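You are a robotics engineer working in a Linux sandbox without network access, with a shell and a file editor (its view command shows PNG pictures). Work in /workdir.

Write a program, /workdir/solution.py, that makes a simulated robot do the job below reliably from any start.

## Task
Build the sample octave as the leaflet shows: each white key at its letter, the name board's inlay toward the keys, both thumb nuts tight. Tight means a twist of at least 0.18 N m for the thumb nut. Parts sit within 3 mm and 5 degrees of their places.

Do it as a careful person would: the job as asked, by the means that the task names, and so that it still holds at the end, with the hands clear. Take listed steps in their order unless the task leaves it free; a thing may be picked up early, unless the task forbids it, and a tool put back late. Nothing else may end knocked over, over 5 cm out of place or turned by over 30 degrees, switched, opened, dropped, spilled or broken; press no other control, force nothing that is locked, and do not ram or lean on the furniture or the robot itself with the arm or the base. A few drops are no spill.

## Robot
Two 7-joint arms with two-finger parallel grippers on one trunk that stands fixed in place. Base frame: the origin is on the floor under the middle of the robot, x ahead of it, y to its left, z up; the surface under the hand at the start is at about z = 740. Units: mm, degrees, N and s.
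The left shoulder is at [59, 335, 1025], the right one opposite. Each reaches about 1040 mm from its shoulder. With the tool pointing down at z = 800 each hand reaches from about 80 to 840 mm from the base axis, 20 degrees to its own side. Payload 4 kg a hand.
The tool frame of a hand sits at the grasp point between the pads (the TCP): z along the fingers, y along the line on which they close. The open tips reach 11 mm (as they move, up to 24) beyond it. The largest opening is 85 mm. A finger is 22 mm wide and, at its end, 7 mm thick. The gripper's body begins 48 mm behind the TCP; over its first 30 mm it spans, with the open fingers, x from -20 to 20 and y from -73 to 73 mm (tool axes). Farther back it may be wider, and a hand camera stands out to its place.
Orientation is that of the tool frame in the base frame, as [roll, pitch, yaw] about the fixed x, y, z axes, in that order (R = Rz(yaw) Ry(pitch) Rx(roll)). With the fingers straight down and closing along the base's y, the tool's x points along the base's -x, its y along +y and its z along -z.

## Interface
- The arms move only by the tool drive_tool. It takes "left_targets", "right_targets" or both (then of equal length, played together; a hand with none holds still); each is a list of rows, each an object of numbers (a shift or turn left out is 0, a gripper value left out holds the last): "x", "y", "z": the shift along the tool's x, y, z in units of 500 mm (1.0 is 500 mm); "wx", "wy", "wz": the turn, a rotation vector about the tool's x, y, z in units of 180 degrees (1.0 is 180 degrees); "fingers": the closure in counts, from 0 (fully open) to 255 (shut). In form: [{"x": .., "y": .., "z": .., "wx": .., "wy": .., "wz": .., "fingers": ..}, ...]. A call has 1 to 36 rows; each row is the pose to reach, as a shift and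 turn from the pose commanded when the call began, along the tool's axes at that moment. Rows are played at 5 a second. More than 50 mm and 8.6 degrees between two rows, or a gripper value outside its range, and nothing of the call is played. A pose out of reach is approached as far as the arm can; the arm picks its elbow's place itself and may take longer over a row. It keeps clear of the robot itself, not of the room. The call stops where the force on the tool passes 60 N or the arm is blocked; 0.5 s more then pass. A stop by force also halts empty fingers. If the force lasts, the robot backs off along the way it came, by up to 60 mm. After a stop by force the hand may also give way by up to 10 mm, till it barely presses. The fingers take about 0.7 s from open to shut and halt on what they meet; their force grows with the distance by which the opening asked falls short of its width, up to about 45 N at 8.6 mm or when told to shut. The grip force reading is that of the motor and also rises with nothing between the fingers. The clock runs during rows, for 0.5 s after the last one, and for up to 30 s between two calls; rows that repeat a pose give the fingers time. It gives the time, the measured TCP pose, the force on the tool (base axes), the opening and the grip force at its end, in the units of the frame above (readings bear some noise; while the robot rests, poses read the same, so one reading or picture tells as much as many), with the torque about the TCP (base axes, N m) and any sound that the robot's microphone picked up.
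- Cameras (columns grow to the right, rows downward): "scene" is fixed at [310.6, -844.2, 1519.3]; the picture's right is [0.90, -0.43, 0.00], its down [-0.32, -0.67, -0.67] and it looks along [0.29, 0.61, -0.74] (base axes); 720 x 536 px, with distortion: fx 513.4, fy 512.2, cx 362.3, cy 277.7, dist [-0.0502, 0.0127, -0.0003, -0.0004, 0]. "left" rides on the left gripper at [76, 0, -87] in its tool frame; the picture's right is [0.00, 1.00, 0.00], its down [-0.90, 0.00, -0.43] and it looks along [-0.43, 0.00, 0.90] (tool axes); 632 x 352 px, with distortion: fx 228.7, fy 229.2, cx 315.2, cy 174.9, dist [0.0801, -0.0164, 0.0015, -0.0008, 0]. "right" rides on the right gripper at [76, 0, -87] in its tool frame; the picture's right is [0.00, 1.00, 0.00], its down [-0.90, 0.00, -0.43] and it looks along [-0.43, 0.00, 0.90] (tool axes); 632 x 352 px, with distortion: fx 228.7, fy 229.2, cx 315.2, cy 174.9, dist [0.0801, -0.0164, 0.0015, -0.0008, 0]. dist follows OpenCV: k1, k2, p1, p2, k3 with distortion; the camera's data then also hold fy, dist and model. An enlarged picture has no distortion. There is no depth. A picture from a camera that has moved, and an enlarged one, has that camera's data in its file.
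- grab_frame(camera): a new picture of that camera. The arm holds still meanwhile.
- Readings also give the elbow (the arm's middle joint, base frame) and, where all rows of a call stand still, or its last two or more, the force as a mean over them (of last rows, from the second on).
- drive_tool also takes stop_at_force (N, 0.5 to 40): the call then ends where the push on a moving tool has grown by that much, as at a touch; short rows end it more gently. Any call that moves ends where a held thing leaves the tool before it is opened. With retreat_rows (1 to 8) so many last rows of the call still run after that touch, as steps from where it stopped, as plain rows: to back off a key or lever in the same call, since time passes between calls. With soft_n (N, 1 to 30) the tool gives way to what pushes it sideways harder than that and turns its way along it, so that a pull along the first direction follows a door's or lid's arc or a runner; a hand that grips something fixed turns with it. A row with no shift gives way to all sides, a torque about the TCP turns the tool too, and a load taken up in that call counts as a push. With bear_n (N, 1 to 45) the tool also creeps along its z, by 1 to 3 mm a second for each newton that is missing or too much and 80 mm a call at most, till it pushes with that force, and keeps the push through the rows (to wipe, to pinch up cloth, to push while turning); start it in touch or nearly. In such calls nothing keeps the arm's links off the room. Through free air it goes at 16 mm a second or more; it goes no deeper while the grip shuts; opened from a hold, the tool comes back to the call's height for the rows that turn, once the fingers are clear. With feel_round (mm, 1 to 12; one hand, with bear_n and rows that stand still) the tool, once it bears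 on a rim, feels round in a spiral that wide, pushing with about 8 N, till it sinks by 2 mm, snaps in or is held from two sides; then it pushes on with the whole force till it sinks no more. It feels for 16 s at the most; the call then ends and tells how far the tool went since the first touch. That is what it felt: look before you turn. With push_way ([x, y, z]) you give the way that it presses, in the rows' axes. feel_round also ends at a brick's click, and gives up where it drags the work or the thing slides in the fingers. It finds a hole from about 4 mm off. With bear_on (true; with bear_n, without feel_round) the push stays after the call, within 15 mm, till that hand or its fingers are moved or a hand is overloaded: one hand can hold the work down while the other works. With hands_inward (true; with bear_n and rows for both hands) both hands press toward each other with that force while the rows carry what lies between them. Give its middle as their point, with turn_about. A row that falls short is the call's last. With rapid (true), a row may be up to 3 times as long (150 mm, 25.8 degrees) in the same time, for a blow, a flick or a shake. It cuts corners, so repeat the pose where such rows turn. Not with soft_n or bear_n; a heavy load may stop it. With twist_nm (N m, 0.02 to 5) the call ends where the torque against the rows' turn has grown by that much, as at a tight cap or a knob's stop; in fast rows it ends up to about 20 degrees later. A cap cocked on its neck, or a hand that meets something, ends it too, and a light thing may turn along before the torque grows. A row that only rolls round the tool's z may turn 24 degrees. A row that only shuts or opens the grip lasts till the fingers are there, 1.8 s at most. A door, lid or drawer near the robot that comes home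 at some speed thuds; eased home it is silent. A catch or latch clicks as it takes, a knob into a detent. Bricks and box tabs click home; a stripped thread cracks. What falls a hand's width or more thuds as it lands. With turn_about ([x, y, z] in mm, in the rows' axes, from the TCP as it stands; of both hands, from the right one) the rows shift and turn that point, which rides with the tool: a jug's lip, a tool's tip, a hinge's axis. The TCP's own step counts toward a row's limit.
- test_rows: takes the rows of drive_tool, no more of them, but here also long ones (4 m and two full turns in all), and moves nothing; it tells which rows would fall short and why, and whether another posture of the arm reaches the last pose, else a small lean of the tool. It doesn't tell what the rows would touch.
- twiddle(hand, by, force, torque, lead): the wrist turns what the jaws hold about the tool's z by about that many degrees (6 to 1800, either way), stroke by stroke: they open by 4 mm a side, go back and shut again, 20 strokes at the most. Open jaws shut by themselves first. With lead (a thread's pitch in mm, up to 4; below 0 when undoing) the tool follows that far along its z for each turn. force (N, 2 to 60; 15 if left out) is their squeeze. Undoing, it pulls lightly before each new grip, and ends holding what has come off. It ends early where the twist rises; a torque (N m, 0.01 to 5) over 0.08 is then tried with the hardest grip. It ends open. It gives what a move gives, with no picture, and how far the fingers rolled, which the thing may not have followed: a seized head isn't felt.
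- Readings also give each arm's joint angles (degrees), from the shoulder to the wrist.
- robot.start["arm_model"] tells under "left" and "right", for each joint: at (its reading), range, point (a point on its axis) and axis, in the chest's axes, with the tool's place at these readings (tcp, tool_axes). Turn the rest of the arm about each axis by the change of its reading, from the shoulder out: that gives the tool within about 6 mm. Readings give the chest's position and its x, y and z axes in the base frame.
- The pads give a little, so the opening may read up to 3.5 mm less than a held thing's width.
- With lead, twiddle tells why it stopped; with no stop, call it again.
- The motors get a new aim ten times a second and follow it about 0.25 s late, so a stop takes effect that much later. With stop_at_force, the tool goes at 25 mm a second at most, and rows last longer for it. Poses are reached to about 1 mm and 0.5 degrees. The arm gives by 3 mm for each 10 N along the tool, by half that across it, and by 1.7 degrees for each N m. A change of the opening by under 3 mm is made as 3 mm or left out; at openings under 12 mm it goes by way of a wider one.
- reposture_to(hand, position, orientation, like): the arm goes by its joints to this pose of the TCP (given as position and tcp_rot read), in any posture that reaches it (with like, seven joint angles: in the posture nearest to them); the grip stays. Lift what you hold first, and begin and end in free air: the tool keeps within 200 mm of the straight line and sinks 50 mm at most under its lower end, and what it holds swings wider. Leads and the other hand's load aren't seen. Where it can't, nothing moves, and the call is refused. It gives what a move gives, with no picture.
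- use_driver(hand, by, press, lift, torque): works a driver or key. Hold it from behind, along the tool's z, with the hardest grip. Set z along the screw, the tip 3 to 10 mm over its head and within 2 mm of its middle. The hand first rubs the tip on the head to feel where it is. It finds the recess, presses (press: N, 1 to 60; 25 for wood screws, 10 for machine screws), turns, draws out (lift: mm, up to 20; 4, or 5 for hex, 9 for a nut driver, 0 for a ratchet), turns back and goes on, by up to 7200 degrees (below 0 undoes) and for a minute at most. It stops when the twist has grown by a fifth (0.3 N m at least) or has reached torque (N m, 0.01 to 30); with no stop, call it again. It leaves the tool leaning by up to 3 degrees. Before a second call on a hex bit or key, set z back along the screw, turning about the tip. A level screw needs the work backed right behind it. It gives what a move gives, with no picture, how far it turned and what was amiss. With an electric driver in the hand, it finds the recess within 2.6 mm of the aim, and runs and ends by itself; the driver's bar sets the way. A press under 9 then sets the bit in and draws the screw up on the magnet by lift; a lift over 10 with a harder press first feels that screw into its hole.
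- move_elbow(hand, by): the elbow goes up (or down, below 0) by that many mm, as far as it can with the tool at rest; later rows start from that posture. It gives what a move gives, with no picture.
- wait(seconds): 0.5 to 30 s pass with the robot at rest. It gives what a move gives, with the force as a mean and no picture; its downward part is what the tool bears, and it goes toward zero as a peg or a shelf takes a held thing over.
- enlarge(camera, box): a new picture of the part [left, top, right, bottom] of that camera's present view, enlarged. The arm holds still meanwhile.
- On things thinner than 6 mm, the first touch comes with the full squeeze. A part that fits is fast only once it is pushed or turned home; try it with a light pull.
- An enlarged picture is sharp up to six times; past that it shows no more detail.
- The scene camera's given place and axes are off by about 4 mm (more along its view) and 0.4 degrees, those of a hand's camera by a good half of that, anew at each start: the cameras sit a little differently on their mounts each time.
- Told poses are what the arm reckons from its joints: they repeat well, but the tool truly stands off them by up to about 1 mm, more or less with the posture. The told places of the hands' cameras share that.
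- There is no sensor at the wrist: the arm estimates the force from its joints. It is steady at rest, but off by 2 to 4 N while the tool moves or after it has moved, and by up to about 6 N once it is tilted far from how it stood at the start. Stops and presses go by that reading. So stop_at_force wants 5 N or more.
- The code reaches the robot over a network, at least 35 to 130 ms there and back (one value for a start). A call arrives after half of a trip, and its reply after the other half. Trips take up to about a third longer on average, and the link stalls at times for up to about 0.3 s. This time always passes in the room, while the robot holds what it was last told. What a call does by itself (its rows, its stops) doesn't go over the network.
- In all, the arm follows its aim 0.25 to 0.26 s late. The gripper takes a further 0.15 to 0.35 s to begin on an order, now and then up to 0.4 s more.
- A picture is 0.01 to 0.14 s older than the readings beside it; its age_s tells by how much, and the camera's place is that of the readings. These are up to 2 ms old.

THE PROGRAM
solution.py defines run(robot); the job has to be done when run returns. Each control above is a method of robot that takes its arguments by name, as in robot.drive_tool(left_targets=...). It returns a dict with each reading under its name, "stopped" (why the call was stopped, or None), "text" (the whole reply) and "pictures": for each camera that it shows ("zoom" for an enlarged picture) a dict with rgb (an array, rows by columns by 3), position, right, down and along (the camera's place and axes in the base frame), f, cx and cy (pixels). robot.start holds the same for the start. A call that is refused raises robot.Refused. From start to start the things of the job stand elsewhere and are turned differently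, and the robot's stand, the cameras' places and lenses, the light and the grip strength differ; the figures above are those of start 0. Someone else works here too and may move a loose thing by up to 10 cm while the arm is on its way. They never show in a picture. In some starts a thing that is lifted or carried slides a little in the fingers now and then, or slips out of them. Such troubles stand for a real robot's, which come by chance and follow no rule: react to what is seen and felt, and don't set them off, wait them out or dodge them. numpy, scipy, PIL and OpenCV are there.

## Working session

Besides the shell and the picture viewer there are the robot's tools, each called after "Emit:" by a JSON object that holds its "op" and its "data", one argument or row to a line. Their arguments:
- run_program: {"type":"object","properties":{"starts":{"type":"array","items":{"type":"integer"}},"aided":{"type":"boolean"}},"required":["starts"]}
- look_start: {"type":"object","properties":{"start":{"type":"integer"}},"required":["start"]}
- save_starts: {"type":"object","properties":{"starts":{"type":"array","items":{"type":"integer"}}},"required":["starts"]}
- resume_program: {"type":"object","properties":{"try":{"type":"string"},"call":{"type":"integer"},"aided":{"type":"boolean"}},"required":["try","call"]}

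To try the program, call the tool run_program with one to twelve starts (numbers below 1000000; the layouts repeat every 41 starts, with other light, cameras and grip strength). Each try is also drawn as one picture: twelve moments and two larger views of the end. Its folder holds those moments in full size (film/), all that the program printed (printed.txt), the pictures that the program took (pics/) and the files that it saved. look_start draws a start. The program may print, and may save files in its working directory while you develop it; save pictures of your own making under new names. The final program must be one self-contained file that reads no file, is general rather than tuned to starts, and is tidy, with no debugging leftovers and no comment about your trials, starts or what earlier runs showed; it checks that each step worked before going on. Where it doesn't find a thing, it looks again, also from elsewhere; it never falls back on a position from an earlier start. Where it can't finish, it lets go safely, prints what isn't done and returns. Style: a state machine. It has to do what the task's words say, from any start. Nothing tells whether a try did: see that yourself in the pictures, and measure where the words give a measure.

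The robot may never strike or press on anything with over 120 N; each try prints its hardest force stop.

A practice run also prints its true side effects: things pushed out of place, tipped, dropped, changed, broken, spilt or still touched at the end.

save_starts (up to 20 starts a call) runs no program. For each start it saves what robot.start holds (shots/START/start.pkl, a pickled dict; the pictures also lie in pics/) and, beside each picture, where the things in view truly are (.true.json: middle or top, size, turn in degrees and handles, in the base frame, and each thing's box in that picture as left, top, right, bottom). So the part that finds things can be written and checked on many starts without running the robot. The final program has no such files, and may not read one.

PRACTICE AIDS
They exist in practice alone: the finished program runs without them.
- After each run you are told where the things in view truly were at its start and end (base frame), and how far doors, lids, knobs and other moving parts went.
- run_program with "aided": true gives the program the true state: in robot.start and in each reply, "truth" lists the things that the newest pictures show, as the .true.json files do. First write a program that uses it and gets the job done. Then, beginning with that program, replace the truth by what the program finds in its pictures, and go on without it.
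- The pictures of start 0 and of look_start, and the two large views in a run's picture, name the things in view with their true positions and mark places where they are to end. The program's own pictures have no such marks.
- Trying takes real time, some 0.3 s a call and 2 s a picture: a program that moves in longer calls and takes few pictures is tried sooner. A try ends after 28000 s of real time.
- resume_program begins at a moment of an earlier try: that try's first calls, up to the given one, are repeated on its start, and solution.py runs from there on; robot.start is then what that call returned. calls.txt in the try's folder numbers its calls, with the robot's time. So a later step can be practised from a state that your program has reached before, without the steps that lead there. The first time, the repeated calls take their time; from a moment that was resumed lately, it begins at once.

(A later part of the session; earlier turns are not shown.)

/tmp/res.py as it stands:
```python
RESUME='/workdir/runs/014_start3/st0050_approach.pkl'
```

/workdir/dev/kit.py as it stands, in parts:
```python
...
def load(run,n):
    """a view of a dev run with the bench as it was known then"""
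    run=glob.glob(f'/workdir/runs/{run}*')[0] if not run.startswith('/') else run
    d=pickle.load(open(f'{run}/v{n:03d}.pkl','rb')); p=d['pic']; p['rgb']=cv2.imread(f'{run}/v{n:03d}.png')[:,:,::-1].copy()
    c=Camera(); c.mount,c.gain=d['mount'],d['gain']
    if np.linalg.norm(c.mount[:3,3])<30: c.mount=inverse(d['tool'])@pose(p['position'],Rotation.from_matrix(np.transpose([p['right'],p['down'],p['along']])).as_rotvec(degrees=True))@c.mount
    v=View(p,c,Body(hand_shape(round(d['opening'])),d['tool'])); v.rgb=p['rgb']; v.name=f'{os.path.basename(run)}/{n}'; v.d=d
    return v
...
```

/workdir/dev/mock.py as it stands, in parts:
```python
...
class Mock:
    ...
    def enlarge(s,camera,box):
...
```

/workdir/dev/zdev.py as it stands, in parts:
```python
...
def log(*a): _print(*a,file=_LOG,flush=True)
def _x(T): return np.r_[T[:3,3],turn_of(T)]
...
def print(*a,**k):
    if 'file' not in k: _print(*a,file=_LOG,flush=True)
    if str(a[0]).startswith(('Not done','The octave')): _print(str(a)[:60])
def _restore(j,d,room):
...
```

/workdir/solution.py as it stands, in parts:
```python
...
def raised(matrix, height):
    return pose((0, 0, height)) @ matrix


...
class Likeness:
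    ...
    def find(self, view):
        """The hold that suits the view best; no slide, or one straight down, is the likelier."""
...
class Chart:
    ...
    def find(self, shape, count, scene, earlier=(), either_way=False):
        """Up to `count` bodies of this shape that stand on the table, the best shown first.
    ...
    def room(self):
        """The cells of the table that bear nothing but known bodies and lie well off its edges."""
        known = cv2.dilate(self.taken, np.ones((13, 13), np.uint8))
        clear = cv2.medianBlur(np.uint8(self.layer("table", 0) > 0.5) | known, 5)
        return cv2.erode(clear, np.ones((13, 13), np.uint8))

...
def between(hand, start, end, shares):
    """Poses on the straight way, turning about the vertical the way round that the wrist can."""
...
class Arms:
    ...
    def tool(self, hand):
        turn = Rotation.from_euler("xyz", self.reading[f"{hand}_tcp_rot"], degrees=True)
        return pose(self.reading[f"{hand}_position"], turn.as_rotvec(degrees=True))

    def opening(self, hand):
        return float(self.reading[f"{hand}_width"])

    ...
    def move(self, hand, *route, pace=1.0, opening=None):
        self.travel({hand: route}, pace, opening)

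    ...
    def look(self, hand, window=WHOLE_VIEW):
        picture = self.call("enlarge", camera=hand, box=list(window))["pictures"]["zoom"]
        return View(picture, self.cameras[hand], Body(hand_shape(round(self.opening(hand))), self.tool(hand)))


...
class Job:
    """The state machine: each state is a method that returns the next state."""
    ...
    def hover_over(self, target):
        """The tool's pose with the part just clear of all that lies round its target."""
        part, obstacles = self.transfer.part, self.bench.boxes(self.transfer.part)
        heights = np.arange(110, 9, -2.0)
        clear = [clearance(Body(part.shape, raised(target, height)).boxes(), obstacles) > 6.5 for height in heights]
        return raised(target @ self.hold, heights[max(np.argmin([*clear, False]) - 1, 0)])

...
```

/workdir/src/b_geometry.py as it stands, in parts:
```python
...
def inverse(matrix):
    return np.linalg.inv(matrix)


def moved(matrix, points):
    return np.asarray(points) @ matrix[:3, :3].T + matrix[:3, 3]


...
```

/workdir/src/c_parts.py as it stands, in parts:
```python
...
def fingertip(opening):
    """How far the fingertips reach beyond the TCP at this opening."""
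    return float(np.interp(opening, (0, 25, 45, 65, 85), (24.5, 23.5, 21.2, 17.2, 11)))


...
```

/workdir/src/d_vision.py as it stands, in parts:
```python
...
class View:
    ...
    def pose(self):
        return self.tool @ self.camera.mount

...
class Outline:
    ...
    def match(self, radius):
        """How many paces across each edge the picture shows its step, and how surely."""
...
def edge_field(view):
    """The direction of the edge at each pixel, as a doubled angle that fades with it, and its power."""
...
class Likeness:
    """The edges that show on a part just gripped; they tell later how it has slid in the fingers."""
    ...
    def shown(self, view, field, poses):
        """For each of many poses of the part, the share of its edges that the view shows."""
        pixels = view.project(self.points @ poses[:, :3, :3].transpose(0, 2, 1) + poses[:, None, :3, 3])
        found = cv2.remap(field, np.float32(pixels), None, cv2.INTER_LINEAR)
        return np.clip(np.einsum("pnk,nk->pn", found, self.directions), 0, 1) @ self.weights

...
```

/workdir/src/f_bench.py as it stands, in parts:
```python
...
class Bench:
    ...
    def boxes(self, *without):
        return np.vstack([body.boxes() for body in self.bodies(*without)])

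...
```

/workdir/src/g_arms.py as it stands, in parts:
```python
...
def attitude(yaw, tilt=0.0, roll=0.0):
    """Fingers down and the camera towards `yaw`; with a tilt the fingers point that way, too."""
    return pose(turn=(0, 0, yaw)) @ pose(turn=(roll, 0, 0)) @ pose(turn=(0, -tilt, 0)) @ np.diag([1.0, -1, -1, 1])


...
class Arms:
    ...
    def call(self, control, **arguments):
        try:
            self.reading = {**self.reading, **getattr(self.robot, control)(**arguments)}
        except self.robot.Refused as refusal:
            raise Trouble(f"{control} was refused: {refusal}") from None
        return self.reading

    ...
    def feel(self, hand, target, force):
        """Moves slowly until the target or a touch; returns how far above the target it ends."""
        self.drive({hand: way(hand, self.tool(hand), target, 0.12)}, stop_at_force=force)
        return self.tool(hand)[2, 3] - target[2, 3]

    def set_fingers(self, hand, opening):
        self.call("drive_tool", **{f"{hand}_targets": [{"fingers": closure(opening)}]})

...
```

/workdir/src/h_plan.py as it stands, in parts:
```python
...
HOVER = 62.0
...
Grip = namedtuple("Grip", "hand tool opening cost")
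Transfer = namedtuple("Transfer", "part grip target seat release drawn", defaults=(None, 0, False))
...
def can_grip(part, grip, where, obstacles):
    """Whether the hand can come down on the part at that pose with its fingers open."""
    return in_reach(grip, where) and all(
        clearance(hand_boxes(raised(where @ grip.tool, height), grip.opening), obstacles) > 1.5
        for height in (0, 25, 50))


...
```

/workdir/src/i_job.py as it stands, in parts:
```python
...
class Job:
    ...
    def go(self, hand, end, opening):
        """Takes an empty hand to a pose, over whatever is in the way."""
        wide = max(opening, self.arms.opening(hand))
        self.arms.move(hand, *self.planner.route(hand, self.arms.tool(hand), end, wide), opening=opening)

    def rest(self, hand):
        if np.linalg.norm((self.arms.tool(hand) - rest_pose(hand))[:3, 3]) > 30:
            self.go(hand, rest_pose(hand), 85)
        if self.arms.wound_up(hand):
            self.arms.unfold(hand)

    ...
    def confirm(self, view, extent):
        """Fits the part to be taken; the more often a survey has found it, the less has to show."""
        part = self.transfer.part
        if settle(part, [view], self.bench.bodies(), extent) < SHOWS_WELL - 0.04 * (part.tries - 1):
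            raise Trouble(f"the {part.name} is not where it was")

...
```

```bash
cd /workdir && cat dev/zdev.py; ls runs/022_start43 | head -80; cat dev/brief.sh; dev/brief.sh runs/022_start43 220 | tail -40
```

```text
# ---- development hooks
import pickle as _pk, time as _tm
np.set_printoptions(precision=2,suppress=True,linewidth=170)
_LOG=open('log.txt','w'); _J=[None]; _N=[0]; _CALLS=[0]
_print=print
def log(*a): _print(*a,file=_LOG,flush=True)
def _x(T): return np.r_[T[:3,3],turn_of(T)]
_call=Arms.call
def _call2(self,control,**kw):
    before={h:self.tool(h) for h in HANDS}
    r=_call(self,control,**kw); _CALLS[0]+=1
    for h in HANDS:
        if h+'_targets' in kw:
            w=kw[h+'_targets'][-1]; T=before[h]@pose([500*w.get(k,0) for k in 'xyz'],[180*w.get(k,0) for k in('wx','wy','wz')])
            e=(self.tool(h)-T)[:3,3]; a=turn_of(inverse(T)@self.tool(h))
            if not r.get('stopped') and (np.linalg.norm(e)>3 or np.linalg.norm(a)>1.2): log('   off',_CALLS[0],h,len(kw[h+'_targets']),e,a,'F',r[h+'_ft_force'],'J',r[h+'_joint angles'] if np.linalg.norm(e)>3 else '')
    if 'held thing' in (r.get('stopped') or ''): t=_J[0].transfer; log('   SLIP',t.part.name,'at',(self.tool(t.grip.hand)-t.part.pose@t.grip.tool)[:3,3])
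    if control!='enlarge' and (r.get('stopped') or control=='twiddle' or 'sound' in r['text'].lower()):
        log('   call',_CALLS[0],control,' / '.join(l[:330 if control=='twiddle' else 90] for l in r['text'].split('\n') if any(k in l.lower() for k in('sound','rolled','strokes','stopped'))))
    return r
Arms.call=_call2
_look=Arms.look
def _look2(self,hand,window=WHOLE_VIEW):
    v=_look(self,hand,window); _N[0]+=1; v.name=f'v{_N[0]:03d}'
    p={k:x for k,x in self.reading['pictures']['zoom'].items() if k!='rgb'}
    cv2.imwrite(v.name+'.png',self.reading['pictures']['zoom']['rgb'][:,:,::-1])
    j=_J[0]; b=j.bench
    _pk.dump(dict(pic=p,hand=hand,tool=self.tool(hand),opening=self.opening(hand),mount=v.camera.mount,gain=v.camera.gain,state=_dump(j)),open(v.name+'.pkl','wb'))
    return v
Arms.look=_look2
def _dump(j):
    b=j.bench; t=j.transfer
    return dict(frame=b.frame.pose,loose={p.name:p.pose for p in b.to_do},built=[(p.name,s) for p,s in b.built],stand=None if b.stand is None else b.stand.pose,
      leaflets=[(l.shape.high[0],l.pose) for l in b.leaflets],hold=j.hold,likeness=None if j.likeness is None else j.likeness.__dict__,target=j.target,
      transfer=None if t is None else (t.part.name,tuple(t.grip),*t[2:]),cams={h:(c.mount,c.gain) for h,c in j.arms.cameras.items()})
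_fit=fit
def fit(bodies,views,scene,slack,*a,**k):
    p=bodies[0].pose; q=_fit(bodies,views,scene,slack,*a,**k)
    if len(views)==1: log('   fit',views[0].name,len(bodies[0].shape.solids),'q %.2f'%q,_x(inverse(p)@bodies[0].pose))
    return q
_find=Likeness.find
def _find2(self,view):
    h,q=_find(self,view); D=inverse(pose(self.pinch))@self.hold@inverse(h)@pose(self.pinch)
    log('   like',view.name,len(self.points),'q %.2f'%q,'slid',_x(D)[[0,2,4]]); return h,q
Likeness.find=_find2
_feel=Arms.feel
def _feel2(self,hand,target,force):
    a=self.tool(hand); r=_feel(self,hand,target,force)
    log('   feel from',(a-target)[:3,3],turn_of(inverse(target)@a),'to',(self.tool(hand)-target)[:3,3],turn_of(inverse(target)@self.tool(hand)),'F',np.array(self.reading[hand+'_ft_force']),'w',self.opening(hand))
    return r
Arms.feel=_feel2
def _wrap(name):
    f=getattr(Job,name)
    def g(self):
        _J[0]=self; t0=_tm.process_time()
        log(f"{name} call {_CALLS[0]} t={self.arms.reading['clock']:.0f} pic {_N[0]}")
        if name in('choose','aim','approach','carry','recover','check','screw','lower'): _pk.dump(_dump(self),open(f'st{_CALLS[0]:04d}_{name}.pkl','wb'))
        try: r=f(self)
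        except Trouble as e: log('  TROUBLE',e); raise
        t=self.transfer
        if name=='choose' and r is State.APPROACH:
            log('==',t.part.name,t.grip.hand,'at',_x(t.part.pose)[[0,1,5]],'grip',t.grip.tool[:3,3],'z',t.grip.tool[:3,2],'flip',t.grip.tool[0,0]<0,'cost %.1f'%t.grip.cost,'to',_x(t.target)[[0,1,5]],'seat' if t.seat is not None else 'table',t.release,'cpu %.1f'%(_tm.process_time()-t0))
        if name=='survey':
            log('  mounts',[_x(c.mount) for c in self.arms.cameras.values()],'rss',__import__('resource').getrusage(0).ru_maxrss//1000,'cpu %.1f'%(_tm.process_time()-t0))
            log('  '+' '.join(f"{p.name}:{'-' if p.pose is None else _x(p.pose)[[0,1,5]].round().astype(int)}" for p in [self.bench.frame]+self.bench.to_do))
            if self.bench.room is not None: cv2.imwrite('room.png',self.bench.room*255)
        if name=='check': log('   shown',t.part.name,_x(inverse(self.bench.frame.pose@t.seat)@t.part.pose))
        if name in('grip',): log('   hold',None if self.hold is None else _x(t.grip.tool@inverse(self.hold)),'w',self.arms.opening(t.grip.hand),'J',self.arms.reading[t.grip.hand+'_joint angles'])
        return r
    setattr(Job,name,g)
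for _s in State:
    if _s is not State.DONE: _wrap(_s.name.lower())
def print(*a,**k):
    if 'file' not in k: _print(*a,file=_LOG,flush=True)
    if str(a[0]).startswith(('Not done','The octave')): _print(str(a)[:60])
def _restore(j,d,room):
    b=j.bench; b.frame.pose=d['frame']; parts={p.name:p for p in b.to_do}
    for n,T in d['loose'].items(): parts[n].pose=T
    for n,s in d['built']: parts[n].pose=d['frame']@s; b.build_on(parts[n],s)
    b.stand=None if d['stand'] is None else Body(stand_shape(),d['stand'])
    b.leaflets=[Body(Shape([box(-h[0],h[0],-h[1],h[1],0,h[2],'unknown')]),T) for h,T in d['leaflets']]
    b.chart=Chart([]); b.room=room
    j.hold,j.target=d['hold'],d['target']; j.surveys=1
    if d.get('likeness'): j.likeness=Likeness.__new__(Likeness); j.likeness.__dict__.update(d['likeness'])
    if d['transfer']:
        n,g,*r=d['transfer']; j.transfer=Transfer(parts.get(n,b.frame),Grip(*g),*r)
    for h,(m,g) in d['cams'].items(): j.arms.cameras[h].mount,j.arms.cameras[h].gain=m,g
if 'RESUME' in globals():
    def run(robot):
        import os
        j=Job(robot); path=RESUME; d=_pk.load(open(path,'rb'))
        _restore(j,d,cv2.imread(os.path.dirname(path)+'/room.png',0)//255); cv2.imwrite('room.png',j.bench.room*255)
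        _CALLS[0]=int(os.path.basename(path)[2:6]); _N[0]=500
        j.arms.call('wait',seconds=0.5)
        j.run(State[os.path.basename(path)[7:-4].upper()])
calls.txt
film
film.png
log.txt
pics
printed.txt
room.png
solution.py
st0054_approach.pkl
st0054_choose.pkl
st0063_approach.pkl
st0063_choose.pkl
st0069_carry.pkl
st0071_aim.pkl
st0073_lower.pkl
st0076_check.pkl
st0078_approach.pkl
st0078_choose.pkl
st0084_carry.pkl
st0086_aim.pkl
st0088_lower.pkl
st0091_check.pkl
st0093_approach.pkl
st0093_choose.pkl
st0098_carry.pkl
st0100_aim.pkl
st0102_lower.pkl
st0105_approach.pkl
st0105_choose.pkl
st0110_carry.pkl
st0112_aim.pkl
st0114_lower.pkl
st0117_check.pkl
st0119_approach.pkl
st0119_choose.pkl
st0125_carry.pkl
st0127_recover.pkl
st0274_approach.pkl
st0274_choose.pkl
st0283_carry.pkl
st0285_aim.pkl
st0287_lower.pkl
st0290_check.pkl
st0292_approach.pkl
st0292_choose.pkl
st0297_carry.pkl
st0298_recover.pkl
st0445_approach.pkl
st0445_choose.pkl
st0454_carry.pkl
st0456_aim.pkl
st0458_lower.pkl
st0461_check.pkl
st0463_approach.pkl
st0463_choose.pkl
st0468_carry.pkl
st0470_aim.pkl
st0472_lower.pkl
st0475_check.pkl
st0477_choose.pkl
st0621_choose.pkl
v001.pkl
v001.png
v002.pkl
v002.png
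v003.pkl
v003.png
v004.pkl
v004.png
v005.pkl
v005.png
v006.pkl
v006.png
v007.pkl
v007.png
v008.pkl
v008.png
v009.pkl
v009.png
v010.pkl
#!/bin/sh
awk '/^==/{printf "%s\n", substr($0,1,220)} /TROUBLE/{print "   " prev; print} /shown/{print} {prev=$0}' $1/log.txt | sed 's/  */ /g; s/\[ /[/g; s/ \]/]/g; s/\([0-9][0-9]\)\.[0-9]*/\1/g; s/\(\.[0-9]\)[0-9]/\1/g; s/ z \[0. 0. -1.\]//; s/ cpu.*//; s/ flip False//' | cut -c1-${2:-130}
== frame right at [467 -131 4.3] grip [188 0. 40] cost 0.0 to [307 -131 4.3] table 0
== key C left at [559 151 -0.1] grip [-42 0. 28] cost 0.0 to [486 -43 3.9] seat 0
 shown key C [-0.2 0.0 1.1 -0.0 0.3 -0.0]
== key D right at [643 -291 0.4] grip [-42 0. 28] cost 0.0 to [488 -71 4.0] seat 0
 shown key D [0.2 0.0 2.7 -0.0 -0.2 0.0]
== treble key block right at [544 -572 -8.4] grip [22 0. 65] cost 0.0 to [380 -560 81] table 0
== key E right at [674 -508 -1.5] grip [-42 0. 28] cost 0.0 to [490 -99 3.8] seat 0
 shown key E [-0.3 -0.0 3.0 0.0 -0.3 0.0]
== sharp 1 left at [658 283 3.2] grip [-85 0. 50] z [0.2 0. -0.9] cost 10 to [505 -55 3.9] seat 3
 call 127 drive_tool stopped in row 19 (left hand): the held thing left the tool; the commanded pose is now the
 TROUBLE stopped in row 19 (left hand): the held thing left the tool; the commanded pose is now the measured one
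== sharp 1 right at [661 -330 -0.1] grip [-62 0. 50] cost 0.0 to [504 -56 4.0] seat 3
 shown sharp 1 [-0.0 -0.0 1.8 0.0 -0.3 0.0]
== sharp 2 right at [670 -467 -0.1] grip [-62 0. 50] cost 0.0 to [506 -83 3.8] seat 3
 call 298 drive_tool stopped in row 4 (right hand): the held thing left the tool; the commanded pose is now the
 TROUBLE stopped in row 4 (right hand): the held thing left the tool; the commanded pose is now the measured one
== sharp 2 right at [668 -468 -0.1] grip [-62 0. 50] cost 0.0 to [507 -84 3.9] seat 3
 shown sharp 2 [-0.4 -0.0 2.6 0.0 -0.6 0.0]
== key F right at [630 -418 -2.3] grip [-42 0. 41] cost 3.1 to [491 -113 3.9] seat 9.2
 shown key F [-0.2 0.0 0.8 -0.0 0.2 0.0]
```

```bash
cd /workdir && grep -n -A22 "== sharp 1 left" runs/022_start43/log.txt | cut -c1-420; grep -m1 -A1 mounts runs/022_start43/log.txt | cut -c1-600; sed -n 125,131p runs/022_start43/calls.txt | cut -c1-300; cat runs/022_start43/printed.txt | tail -40 | cut -c1-300
```

```text
92:== sharp 1 left at [658.29 283.03   3.21] grip [-85.22   0.    50.97] z [ 0.28  0.   -0.96] flip False cost 10.3 to [505.29 -55.96   3.91] seat 3 cpu 0.1
93-approach call 119 t=221 pic 51
94-   fit v052 6 q 0.87 [-0.26 -0.12  0.   -0.    0.    0.81]
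95-grip call 122 t=228 pic 52
96-   feel from [ 0.07 -0.32 61.84] [-0.15 -0.3  -0.18] to [0.27 0.68 0.54] [ 0.15  0.3  -0.18] F [-0.7  0.8  0. ] w 19.6
97-   fit v053 6 q 0.67 [ 0.11 -1.17  0.   -0.    0.   -0.16]
98-   hold [-0.57 -0.24 -1.18 -0.1   0.3  -0.37] w 11.2 J [9.1, 38.4, 2.6, 109.2, 5.0, 16.4, -15.1]
99-carry call 125 t=234 pic 53
100-   SLIP sharp 1 at [-153.79 -341.39   78.84]
101-   call 127 drive_tool stopped in row 19 (left hand): the held thing left the tool; the commanded pose is now the
102-  TROUBLE stopped in row 19 (left hand): the held thing left the tool; the commanded pose is now the measured one
103-carry: stopped in row 19 (left hand): the held thing left the tool; the commanded pose is now the measured one
104-recover call 127 t=240 pic 53
105-survey call 130 t=249 pic 53
106-  mounts [array([ 74.17,   0.76, -87.47, -19.91, -20.25,  88.46]), array([ 73.24,   0.16, -82.55, -20.  , -19.83,  88.4 ])] rss 567 cpu 65.3
107-  frame:[ 312 -131    4] sharp 1:[ 661 -330    0] sharp 2:[ 671 -467    0] key F:[ 631 -419   -2] key G:[641  26   1] key A:[664  69   0] key B:[ 631 -373   -2] sharp 3:[699  40   1] sharp 4:[689  55   1] sharp 5:- stop rail:[ 564 -635 -180] left thumb nut:[ 758 -551   -6] right thumb nut:[ 691 -571   -5] bass key block:[566 350  -3] treble key block:[ 380 -558   81] key slip:[815 396  -3] name board:[765 340 180
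108-survey call 178 t=286 pic 85
109-  mounts [array([ 74.17,   0.76, -87.47, -19.91, -20.25,  88.46]), array([ 73.24,   0.16, -82.55, -20.  , -19.83,  88.4 ])] rss 580 cpu 57.8
110-  frame:[ 312 -131    4] sharp 1:[ 661 -330    0] sharp 2:[ 671 -467    0] key F:[ 630 -418   -2] key G:[641  26   1] key A:[663  69   0] key B:[ 631 -372   -2] sharp 3:[689  55   1] sharp 4:[699  40   0] sharp 5:- stop rail:[ 565 -635    0] left thumb nut:[ 758 -551   -3] right thumb nut:[ 691 -571   -3] bass key block:[566 350  -3] treble key block:[ 380 -558   81] key slip:[815 395 177] name board:[765 340 180
111-survey call 226 t=352 pic 117
112-  mounts [array([ 74.17,   0.76, -87.47, -19.91, -20.25,  88.46]), array([ 73.24,   0.16, -82.55, -20.  , -19.83,  88.4 ])] rss 582 cpu 60.2
113-  frame:[ 312 -131    4] sharp 1:[ 661 -330    0] sharp 2:[ 671 -467    0] key F:[ 630 -418   -2] key G:[641  26   1] key A:[663  70   0] key B:[ 631 -373   -2] sharp 3:[699  41   1] sharp 4:[689  55   1] sharp 5:- stop rail:[ 565 -635    0] left thumb nut:[ 758 -551   -4] right thumb nut:[ 691 -571   -3] bass key block:[566 350  -3] treble key block:[ 380 -558   81] key slip:[815 395 177] name board:[ 765  340 -
114-choose call 274 t=418 pic 149
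  mounts [array([ 74.17,   0.76, -87.47, -19.91, -20.25,  88.46]), array([ 73.24,   0.16, -82.55, -20.  , -19.83,  88.4 ])] rss 461 cpu 75.9
  frame:[ 468 -131    4] key C:[560 151   0] key D:[ 644 -291    0] key E:[ 674 -509   -2] sharp 1:[658 283   3] sharp 2:[697 183   0] key F:[ 631 -418   -2] key G:[637  69   1] key A:[692 234  -2] key B:[ 631 -373   -2] sharp 3:[695 107   0] sharp 4:[ 661 -330    0] sharp 5:[ 671 -467    0] stop rail:[ 565 -635 -180] left thumb nut:[ 759 -551   -6] right thumb nut:[ 691 -570   -6] bass key block:[566 350  -3] treble key block:[ 544 -572   -8] key slip:[815 395 177] name board:[765 340 180]
125 233.8 s enlarge
126 235.4 s drive_tool
127 239.8 s drive_tool
128 241.0 s drive_tool
129 243.9 s drive_tool
130 248.7 s drive_tool
131 252.3 s drive_tool
('Not done:', 'key G, key A, key B, sharp 3, sharp 4, sharp 
```

```bash
cd /workdir && grep -n -B8 -A24 "no free way" runs/022_start48/log.txt | cut -c1-320 | head -80
```

```text
271-== stop rail right at [ 577.92 -628.71  161.33] grip [-24.99  -0.    26.81] z [-0.14  0.   -0.99] flip True cost 5.7 to [625.88 -81.06 -91.83] seat 0 cpu 0.1
272-approach call 259 t=500 pic 88
273-   fit v089 3 q 0.98 [-0.49  0.76  0.   -0.   -0.   -0.1 ]
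274-grip call 262 t=509 pic 89
275-   feel from [-0.6   1.23 61.39] [ 0.22 -0.2  -0.17] to [ 0.6   0.43 -0.01] [-0.23 -0.    0.23] F [0.1 1.2 0.8] w 31.6
276-   fit v090 3 q 0.94 [ 0.19 -0.42 -0.    0.   -0.    0.22]
277-   hold [ 0.71  0.24 -0.29 -0.2   0.    0.48] w 17.9 J [-26.4, 53.6, 7.6, 76.3, -11.1, 42.9, 19.1]
278-carry call 265 t=514 pic 90
279:  TROUBLE there is no free way
280:carry: there is no free way
281-recover call 265 t=514 pic 90
282-carry call 265 t=514 pic 90
283:  TROUBLE there is no free way
284:carry: there is no free way
285-recover call 265 t=514 pic 90
286-   feel from [ -65.57 -141.61   -0.  ] [-12.53  -0.31  89.12] to [-0.67 -0.01  0.1 ] [0.07 0.1  0.2 ] F [-1.9 -0.4  2.1] w 17.9
287-survey call 273 t=546 pic 90
288-  mounts [array([ 77.46,  -1.35, -86.67, -19.69, -19.76,  88.15]), array([ 75.52,   0.26, -81.49, -20.29, -20.09,  88.22])] rss 659 cpu 46.1
289-  frame:[355 -72  -2] stop rail:[ 659 -521   71] left thumb nut:[ 583 -541   -4] right thumb nut:[ 924 -507   -6] bass key block:[581 241  -2] treble key block:[ 452 -523   -1] key slip:[ 487  477 -174] name board:[ 761  440 -162]
290-choose call 321 t=585 pic 122
291-== stop rail right at [ 659.26 -520.55   70.86] grip [25.    0.   26.58] z [ 0.  0. -1.] flip False cost 0.0 to [626.38 -80.49  88.17] seat 0 cpu 0.6
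292-approach call 321 t=585 pic 122
293-   fit v123 3 q 0.97 [-0.02  0.22 -0.    0.   -0.   -0.04]
294-grip call 324 t=622 pic 123
295-   feel from [-1.16 -0.91 62.72] [-0.1   0.1   0.22] to [ 0.14 -0.01  0.02] [-0.1   0.1  -0.28] F [ 1.2 -0.6  3.7] w 32.5
296-   fit v124 3 q 0.98 [-0.2  -0.21 -0.    0.    0.    0.03]
297-   hold [-0.61  0.11 -0.31 -0.2  -0.2  -0.25] w 17.9 J [-30.6, 65.2, -37.8, 60.8, 38.0, 65.3, 65.5]
298-carry call 327 t=627 pic 124
299-aim call 329 t=634 pic 124
300-   like v125 303 q 0.72 slid [-0. -0.  0.]
301-   fit v125 136 q 0.89 [0.62 0.36 2.48 0.   0.09 0.17]
302-lower call 331 t=636 pic 125
303-   feel from [ 0.23 -0.25 29.71] [-0.19 -0.1  -0.01] to [-0.37  0.25  1.31] [-0.19 -0.1  -0.01] F [0.  1.4 1.6] w 17.9
304-release call 332 t=639 pic 125
305-check call 334 t=642 pic 125
306-   fit v126 136 q 0.87 [ 1.82 -1.64  3.69 -0.02  0.07 -0.05]
307-   fit v126 3 q 0.69 [ 0.42  0.13  2.39 -0.04  0.42  0.03]
308-   shown stop rail [ 0.4   0.06  3.77  0.02 -0.56  0.03]
```

```bash
cd /workdir && cat res.sh build.sh && cat > dev/t43.py <<'EOF'
def run(robot):
    import os
    j=Job(robot); path='/workdir/runs/022_start43/st0125_carry.pkl'; d=_pk.load(open(path,'rb'))
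    _restore(j,d,cv2.imread(os.path.dirname(path)+'/room.png',0)//255); _J[0]=j
    _CALLS[0]=125; _N[0]=500
    part,grip,target=j.transfer[:3]; h=grip.hand
    start=raised(j.arms.tool(h),20)
    route=j.planner.route(h,start,j.hover_over(target),part.kind.width,part,j.hold)
    log([ _x(r) for r in route])
    def shot(n):
        v=j.arms.look(h); j.likeness.find(v)
        p=robot.enlarge(camera='scene',box=[200,100,520,340])['pictures']['zoom']['rgb']; cv2.imwrite(f'scene{n}.png',p[:,:,::-1])
        log('w',j.arms.opening(h),j.arms.reading[h+'_grasp_force'])
    shot(0)
    j.arms.move(h,start,pace=0.25); shot(1)
    j.arms.move(h,route[0],pace=0.7); shot(2)
    j.arms.move(h,between(h,route[0],route[1],[0.3])[0],pace=0.7); shot(3)
EOF
./build.sh dev/zdev.py dev/t43.py && tail -5 solution.py; ls runs | tail -5
```

```text
#!/bin/sh
# res.sh runs/NNN_startS/stCCCC_state.pkl : dev build that resumes there
echo "RESUME='/workdir/$1'" > /tmp/res.py; cd /workdir; shift; ./build.sh /tmp/res.py dev/zdev.py "$@"
#!/bin/sh
# build.sh [extra dev files...] : solution.py = sources + extras
cd /workdir && cat src/[a-z]_*.py "$@" > solution.py && python3 -m py_compile solution.py && wc -l solution.py
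1812 solution.py
        log('w',j.arms.opening(h),j.arms.reading[h+'_grasp_force'])
    shot(0)
    j.arms.move(h,start,pace=0.25); shot(1)
    j.arms.move(h,route[0],pace=0.7); shot(2)
    j.arms.move(h,between(h,route[0],route[1],[0.3])[0],pace=0.7); shot(3)
021_start54
022_start42
022_start43
022_start47
022_start48
```

Emit:
{"op": "resume_program", "data": {
  "try": "022_start43",
  "call": 125
}}

```text
start 43: the program ran to its end; ended at 244 s after 11 calls; force stops 0; side effects: oct key11 is still touched; picture: runs/023_start43/film.png
truly, at the start (base frame, mm): sample key frame middle [636.0, -118.0, 783.0], turned -86.0 degrees; natural key middle [547.0, 146.0, 755.0], turned -90.0 degrees; sharp key middle [690.0, 107.0, 759.0], turned -90.0 degrees; natural key middle [631.0, -291.0, 755.0], turned -89.0 degrees; sharp key middle [656.0, -330.0, 759.0], turned -90.0 degrees; natural key middle [662.0, -504.0, 755.0], turned -91.0 degrees; natural key middle [617.0, -422.0, 755.0], turned -94.0 degrees; sharp key middle [692.0, 183.0, 759.0], turned -90.0 degrees; natural key middle [624.0, 67.0, 755.0], turned -89.0 degrees; sharp key middle [666.0, -467.0, 759.0], turned -90.0 degrees; natural key middle [679.0, 237.0, 755.0], turned -92.0 degrees; sharp key middle [653.0, 283.0, 759.0], turned -87.0 degrees; natural key middle [618.0, -368.0, 755.0], turned -91.0 degrees; bass key block middle [566.0, 350.0, 784.0], turned -93.0 degrees; treble key block middle [545.0, -572.0, 784.0], turned -98.0 degrees; key slip middle [815.0, 396.0, 757.0], turned 177.0 degrees
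truly, at the end (base frame, mm): sample key frame middle [480.0, -119.0, 783.0], turned -86.0 degrees; natural key middle [474.0, -48.0, 791.0], turned -86.0 degrees; sharp key middle [690.0, 107.0, 759.0], turned -90.0 degrees; natural key middle [475.0, -72.0, 791.0], turned -86.0 degrees; sharp key middle [656.0, -330.0, 759.0], turned -90.0 degrees; natural key middle [476.0, -95.0, 791.0], turned -86.0 degrees; natural key middle [617.0, -422.0, 755.0], turned -94.0 degrees; sharp key middle [692.0, 169.0, 759.0], turned -84.0 degrees; natural key middle [624.0, 67.0, 755.0], turned -89.0 degrees; sharp key middle [666.0, -467.0, 759.0], turned -90.0 degrees; natural key middle [673.0, 183.0, 756.0], turned -85.0 degrees; sharp key middle [592.0, 185.0, 823.0], turned -85.0 degrees; natural key middle [618.0, -368.0, 755.0], turned -91.0 degrees; bass key block middle [566.0, 350.0, 784.0], turned -93.0 degrees; treble key block middle [380.0, -558.0, 784.0], turned -9.0 degrees; key slip middle [815.0, 396.0, 757.0], turned 177.0 degrees
```

```bash
cd /workdir && cut -c1-300 runs/023_start43/log.txt; python3 - <<'EOF'
import cv2,numpy as np
d='runs/023_start43/'
a=[cv2.resize(cv2.imread(d+f'scene{n}.png'),(480,360)) for n in (1,2,3)]
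b=[cv2.resize(cv2.imread(d+f'v50{n}.png'),(480,268)) for n in (2,3,4)]
cv2.imwrite('/tmp/m.png',np.vstack([np.hstack(a),np.hstack(b)]))
EOF
```

```text
[array([ 573.5 ,  279.  ,  895.6 , -177.57,   -4.98,  -25.43]), array([ 420.58,  -62.16,  895.6 , -177.37,   -6.62,  -25.4 ]), array([ 420.58,  -62.16,  869.7 , -177.37,   -6.62,  -25.4 ])]
   like v501 444 q 0.92 slid [ 0.  0. -0.]
w 11.2 34.3
   like v502 444 q 0.83 slid [ 0. -9. -0.]
w 11.2 33.7
   like v503 444 q 0.29 slid [ 0. -0. -0.]
w 10.8 33.5
   like v504 444 q 0.28 slid [-0.  0.  0.]
w 10.8 33.9
```

View /tmp/m.png

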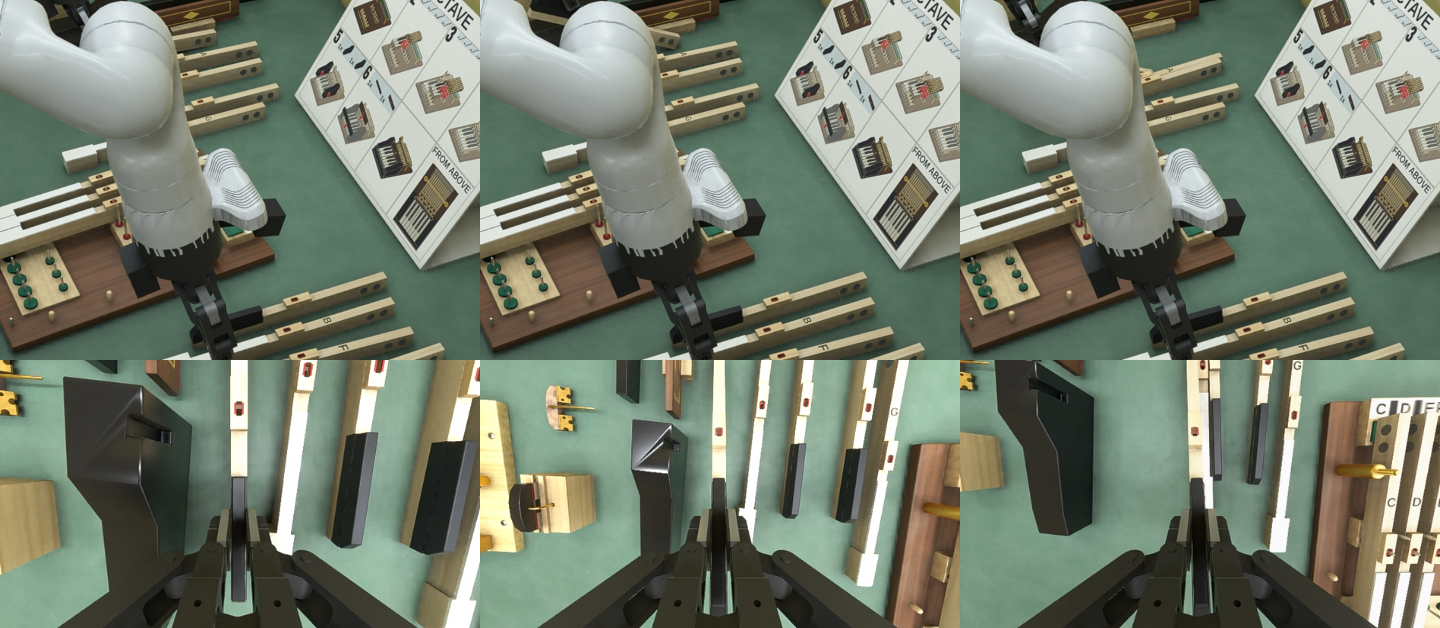

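```bash
cd /workdir && python3 - <<'EOF'
import re,glob,collections,numpy as np
res=collections.defaultdict(list)
for f in sorted(glob.glob('runs/0[12]*/log.txt')):
    cur=None
    for l in open(f):
        m=re.match(r'== (.+?) (left|right) at .*? grip \[(.*?)\] z \[(.*?)\] flip (\w+) cost ([\d.]+).* (seat|table) ([\d.]+)',l)
        if m:
            g=np.array(m[3].split(),float); z=np.array(m[4].split(),float)
            name=re.sub(r' [A-G1-5]$','',m[1]); name=name.split()[-1]
            cur=(name,round(g[0]),round(g[2]),round(np.degrees(np.arcsin(z[0]))),m[5][0]); n=0
        m=re.match(r'\s+like \S+ \d+ q ([\d.]+) slid \[(.*?)\]',l)
        if m and cur and n==0:
            s=np.array(m[2].split(),float); res[cur].append((f[5:8]+f[14:16],float(m[1]),s[1],s[2])); n=1
        if 'SLIP' in l and cur: res[cur].append((f[5:8]+f[14:16],-1,0,0))
for k in sorted(res):
    if k[0] in('key','sharp'):
        v=res[k]; print(k,len(v),'odd:',[(a,q,s,p) for a,q,s,p in v if q<0.55 or abs(s)>1 or abs(p)>0.6][:8])
EOF
grep -h "grasp_force" start0/*.txt 2>/dev/null | head -2; ls shots | head -50 | tr '\n' ' '
```

```text
('key', -90, 29, 0, 'F') 1 odd: [('02154', 0.7, np.float64(-3.03), np.float64(-0.0))]
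('key', -65, 29, 0, 'F') 1 odd: []
('key', -65, 29, 8, 'F') 1 odd: []
('key', -42, 29, 0, 'F') 36 odd: [('02154', 0.62, np.float64(-4.0), np.float64(3.5)), ('02154', 0.61, np.float64(-5.5), np.float64(0.0))]
('key', -42, 37, 0, 'F') 10 odd: [('01946', 0.64, np.float64(0.0), np.float64(3.0)), ('01957', 0.61, np.float64(-0.0), np.float64(5.5))]
('key', -42, 41, 0, 'F') 8 odd: []
('sharp', -85, 51, 16, 'F') 1 odd: [('02243', -1, 0, 0)]
('sharp', -62, 50, 0, 'F') 38 odd: [('01957', 0.51, np.float64(0.0), np.float64(-0.0)), ('01957', 0.52, np.float64(0.0), np.float64(-0.0)), ('01957', 0.61, np.float64(-7.0), np.float64(0.0)), ('02243', -1, 0, 0)]
0 1 10 11 12 13 14 15 16 17 18 19 2 3 4 5 6 7 8 9 
```

```bash
cd /workdir && cat > dev/t43.py <<'EOF'
def run(robot):
    import os
    j=Job(robot); path='/workdir/runs/022_start43/st0119_choose.pkl'; d=_pk.load(open(path,'rb'))
    _restore(j,d,cv2.imread(os.path.dirname(path)+'/room.png',0)//255); _J[0]=j
    _CALLS[0]=119; _N[0]=500
    j.arms.call('wait',seconds=0.5)
    P={p.name:p for p in j.bench.to_do}
    j.rest('right')
    trials=[('sharp 3',x,37,11,t,o) for x,t,o in [(-62,0,8),(-62,0,0),(-56,0,8),(-85,0,0),(-62,8,0),(-62,8,8),(-62,16,0),(-62,16,8),(-62,24,0),(-62,32,0),(-56,16,0),(-56,24,0)]]
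    trials+=[('key A',x,25.7,dp,t,o) for x,dp,t,o in [(-42,8.5,0,9),(-42,8.5,16,0),(-42,8.5,32,0),(-65,8.5,0,0),(-90,8.5,0,0),(-90,13,16,0),(-90,21,24,0),(-42,21,32,9)]]
    for name,x,top,depth,tilt,op in trials:
        part=P[name]; h='left'
        corner=10*np.clip(tilt/24,-1,1)
        tool=pose((x,0,top-depth))@attitude(0,tilt)@pose((corner,0,-fingertip(part.kind.width)))
        grip=Grip(h,tool,part.kind.width+8,0); j.transfer=Transfer(part,grip,part.pose); part.tries=1
        if not can_grip(part,grip,part.pose,j.bench.boxes(part)): log('RES',name,x,depth,tilt,op,'no room'); continue
        try:
            j.go(h,raised(part.pose@grip.tool,HOVER),grip.opening)
            j.confirm(j.arms.look(h),10)
            j.arms.feel(h,part.pose@grip.tool,8); j.arms.set_fingers(h,op); j.arms.call('wait',seconds=0.5)
            v=j.arms.look(h); j.confirm(v,2)
            lk=Likeness(part,v,moved(grip.tool,(0,0,fingertip(part.kind.width)-5)))
            T=j.arms.tool(h); F=j.arms.reading['left_grasp_force']
            j.arms.move(h,raised(T,20),pace=0.25); j.arms.move(h,raised(T,45),pace=0.7); j.arms.call('wait',seconds=2)
            v=j.arms.look(h); q=lk.shown(v,edge_field(v)[0],(v.tool@inverse(lk.hold))[None])[0]; lk.find(v)
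            log('RES',name,x,depth,tilt,op,'F',F,'q %.2f'%q,v.name)
            j.arms.feel(h,T,8)
        except Trouble as e: log('RES',name,x,depth,tilt,op,'trouble',e)
        j.arms.set_fingers(h,grip.opening); j.arms.move(h,raised(j.arms.tool(h),HOVER),pace=0.4)
EOF
./build.sh dev/zdev.py dev/t43.py
```

```text
1824 solution.py
```

Emit:
{"op": "resume_program", "data": {
  "try": "022_start43",
  "call": 119
}}

```text
start 43: the program ran to its end; ended at 540 s after 202 calls; force stops 0; side effects: none; picture: runs/024_start43/film.png
truly, at the start (base frame, mm): sample key frame middle [636.0, -118.0, 783.0], turned -86.0 degrees; natural key middle [547.0, 146.0, 755.0], turned -90.0 degrees; sharp key middle [690.0, 107.0, 759.0], turned -90.0 degrees; natural key middle [631.0, -291.0, 755.0], turned -89.0 degrees; sharp key middle [656.0, -330.0, 759.0], turned -90.0 degrees; natural key middle [662.0, -504.0, 755.0], turned -91.0 degrees; natural key middle [617.0, -422.0, 755.0], turned -94.0 degrees; sharp key middle [692.0, 183.0, 759.0], turned -90.0 degrees; natural key middle [624.0, 67.0, 755.0], turned -89.0 degrees; sharp key middle [666.0, -467.0, 759.0], turned -90.0 degrees; natural key middle [679.0, 237.0, 755.0], turned -92.0 degrees; sharp key middle [653.0, 283.0, 759.0], turned -87.0 degrees; natural key middle [618.0, -368.0, 755.0], turned -91.0 degrees; bass key block middle [566.0, 350.0, 784.0], turned -93.0 degrees; treble key block middle [545.0, -572.0, 784.0], turned -98.0 degrees; key slip middle [815.0, 396.0, 757.0], turned 177.0 degrees
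truly, at the end (base frame, mm): sample key frame middle [480.0, -119.0, 783.0], turned -86.0 degrees; natural key middle [474.0, -48.0, 791.0], turned -86.0 degrees; sharp key middle [689.0, 107.0, 759.0], turned -90.0 degrees; natural key middle [475.0, -72.0, 791.0], turned -86.0 degrees; sharp key middle [656.0, -330.0, 759.0], turned -90.0 degrees; natural key middle [476.0, -95.0, 791.0], turned -86.0 degrees; natural key middle [617.0, -422.0, 755.0], turned -94.0 degrees; sharp key middle [692.0, 183.0, 759.0], turned -90.0 degrees; natural key middle [624.0, 67.0, 755.0], turned -89.0 degrees; sharp key middle [666.0, -467.0, 759.0], turned -90.0 degrees; natural key middle [680.0, 239.0, 755.0], turned -92.0 degrees; sharp key middle [653.0, 283.0, 759.0], turned -87.0 degrees; natural key middle [618.0, -368.0, 755.0], turned -91.0 degrees; bass key block middle [566.0, 350.0, 784.0], turned -93.0 degrees; treble key block middle [380.0, -558.0, 784.0], turned -9.0 degrees; key slip middle [815.0, 396.0, 757.0], turned 177.0 degrees
```

```bash
cd /workdir && grep -B1 "^RES" runs/024_start43/log.txt | grep -v "^--" | cut -c1-200
```

```text
   like v503 409 q 0.79 slid [ 0. -0.  0.]
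RES sharp 3 -62 11 0 8 F 18.4 q 0.79 v503
   like v506 430 q 0.81 slid [0. 0. 0.]
RES sharp 3 -62 11 0 0 F 33.5 q 0.81 v506
   like v509 478 q 0.78 slid [ 0.  0. -0.]
RES sharp 3 -56 11 0 8 F 18.4 q 0.78 v509
   like v512 494 q 0.86 slid [ 0. -0. -0.]
RES sharp 3 -85 11 0 0 F 33.4 q 0.86 v512
   like v515 394 q 0.79 slid [0. 0. 0.]
RES sharp 3 -62 11 8 0 F 33.6 q 0.79 v515
   like v518 391 q 0.79 slid [-0.09 -4.99 10.  ]
RES sharp 3 -62 11 8 8 F 18.0 q 0.47 v518
   call 206 drive_tool stopped in row 4 (left hand): the held thing left the tool; the commanded pose is now the 
RES sharp 3 -62 11 16 0 trouble stopped in row 4 (left hand): the held thing left the tool; the commanded pose is now the measured one
   like v523 399 q 0.70 slid [ -0.5 -15.    0. ]
RES sharp 3 -62 11 16 8 F 19.1 q 0.52 v523
   call 228 drive_tool stopped in row 4 (left hand): the held thing left the tool; the commanded pose is now the 
RES sharp 3 -62 11 24 0 trouble stopped in row 4 (left hand): the held thing left the tool; the commanded pose is now the measured one
RES sharp 3 -62 11 32 0 no room
   like v528 382 q 0.85 slid [-0. -0.  0.]
RES sharp 3 -56 11 16 0 F 33.9 q 0.85 v528
   like v531 414 q 0.67 slid [ -1.  -12.5   0. ]
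RES sharp 3 -56 11 24 0 F 33.9 q 0.44 v531
   like v534 446 q 0.81 slid [ 0. -0.  0.]
RES key A -42 8.5 0 9 F 19.7 q 0.81 v534
   like v537 435 q 0.77 slid [ 0. -0. -0.]
RES key A -42 8.5 16 0 F 33.8 q 0.77 v537
   feel from [-0.1  0.5 44.5] [-0.17  0.3  -0.1 ] to [-0.2  0.1  0. ] [-0.1  0.1 -0. ] F [ 0.   0.  -0.7] w 12.0
RES key A -42 8.5 32 0 no room
   like v540 457 q 0.80 slid [ 0.  0. -0.]
RES key A -65 8.5 0 0 F 34.2 q 0.80 v540
   like v543 435 q 0.77 slid [ 0.  0. -0.]
RES key A -90 8.5 0 0 F 34.2 q 0.77 v543
   like v546 397 q 0.82 slid [ 0. -0.  0.]
RES key A -90 13 16 0 F 34.2 q 0.82 v546
   feel from [-0.1  0.1 44.6] [-0.2  0.2  0. ] to [-0.4  0.   0.2] [-0.17  0.1  -0.1 ] F [-1.4 -1.2 -2.7] w 12.0
RES key A -90 21 24 0 no room
RES key A -42 21 32 9 no room
```

```bash
cd /workdir; for f in runs/*/log.txt; do grep -H -n "SLIP\|left the tool" $f | grep -v "TROUBLE\|^[^ ]*:carry\|^[^ ]*:aim\|^[^ ]*:lower\|RES" | cut -c1-130; done; for r in 021 022; do for d in runs/${r}_*; do echo $d $(stat -c %y $d/solution.py | cut -c12-19) $(stat -c %y $d/log.txt | cut -c12-19) $(stat -c %y $d/v001.png | cut -c12-19) $(tail -1 $d/calls.txt); done; done
```

```text
runs/016_start0/log.txt:29:   call 69 drive_tool stopped in row 6 (left hand): the held thing left the tool; the commanded pose is
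runs/018_start0/log.txt:43:   call 102 drive_tool stopped in row 4 (left hand): the held thing left the tool; the commanded pose i
runs/018_start3/log.txt:217:   call 356 drive_tool stopped in row 5 (left hand): the held thing left the tool; the commanded pose 
runs/019_start57/log.txt:123:   call 382 drive_tool stopped in row 4 (right hand): the held thing left the tool; the commanded pos
runs/019_start57/log.txt:139:   call 441 drive_tool stopped in row 5 (right hand): the held thing left the tool; the commanded pos
runs/019_start57/log.txt:277:   call 593 drive_tool stopped in row 4 (right hand): the held thing left the tool; the commanded pos
runs/020_start52/log.txt:48:   call 86 drive_tool stopped in row 1 (right hand): the held thing left the tool; the commanded pose 
runs/020_start54/log.txt:35:   call 170 drive_tool stopped in row 4 (right hand): the held thing left the tool; the commanded pose
runs/020_start54/log.txt:51:   call 228 drive_tool stopped in row 4 (right hand): the held thing left the tool; the commanded pose
runs/021_start54/log.txt:264:   call 353 drive_tool stopped in row 7 (left hand): the held thing left the tool; the commanded pose
runs/021_start54/log.txt:332:   call 457 drive_tool stopped in row 4 (right hand): the held thing left the tool; the commanded pos
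runs/022_start43/log.txt:100:   SLIP sharp 1 at [-153.79 -341.39   78.84]
runs/022_start43/log.txt:101:   call 127 drive_tool stopped in row 19 (left hand): the held thing left the tool; the commanded pos
runs/022_start43/log.txt:142:   SLIP sharp 2 at [ 0.49 -0.38 20.24]
runs/022_start43/log.txt:143:   call 298 drive_tool stopped in row 4 (right hand): the held thing left the tool; the commanded pos
runs/024_start43/log.txt:40:   SLIP sharp 3 at [ 0.6  -0.38 20.14]
runs/024_start43/log.txt:41:   call 206 drive_tool stopped in row 4 (left hand): the held thing left the tool; the commanded pose 
runs/024_start43/log.txt:52:   SLIP sharp 3 at [-0.48 -0.27 20.05]
runs/024_start43/log.txt:53:   call 228 drive_tool stopped in row 4 (left hand): the held thing left the tool; the commanded pose 
runs/021_start45 14:49:08 15:28:22 14:49:28 567 1369.2 s drive_tool
runs/021_start50 14:49:13 15:21:40 14:49:33 397 1142.5 s drive_tool
runs/021_start54 14:49:09 15:32:24 14:49:30 688 1529.7 s drive_tool
runs/022_start42 16:04:03 16:35:46 16:04:21 393 1077.2 s reposture_to
runs/022_start43 16:04:03 16:34:43 16:04:22 624 994.3 s drive_tool
runs/022_start47 16:04:03 16:38:55 16:04:22 462 1186.3 s drive_tool
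runs/022_start48 16:04:03 16:39:11 16:04:21 448 1231.8 s drive_tool
```

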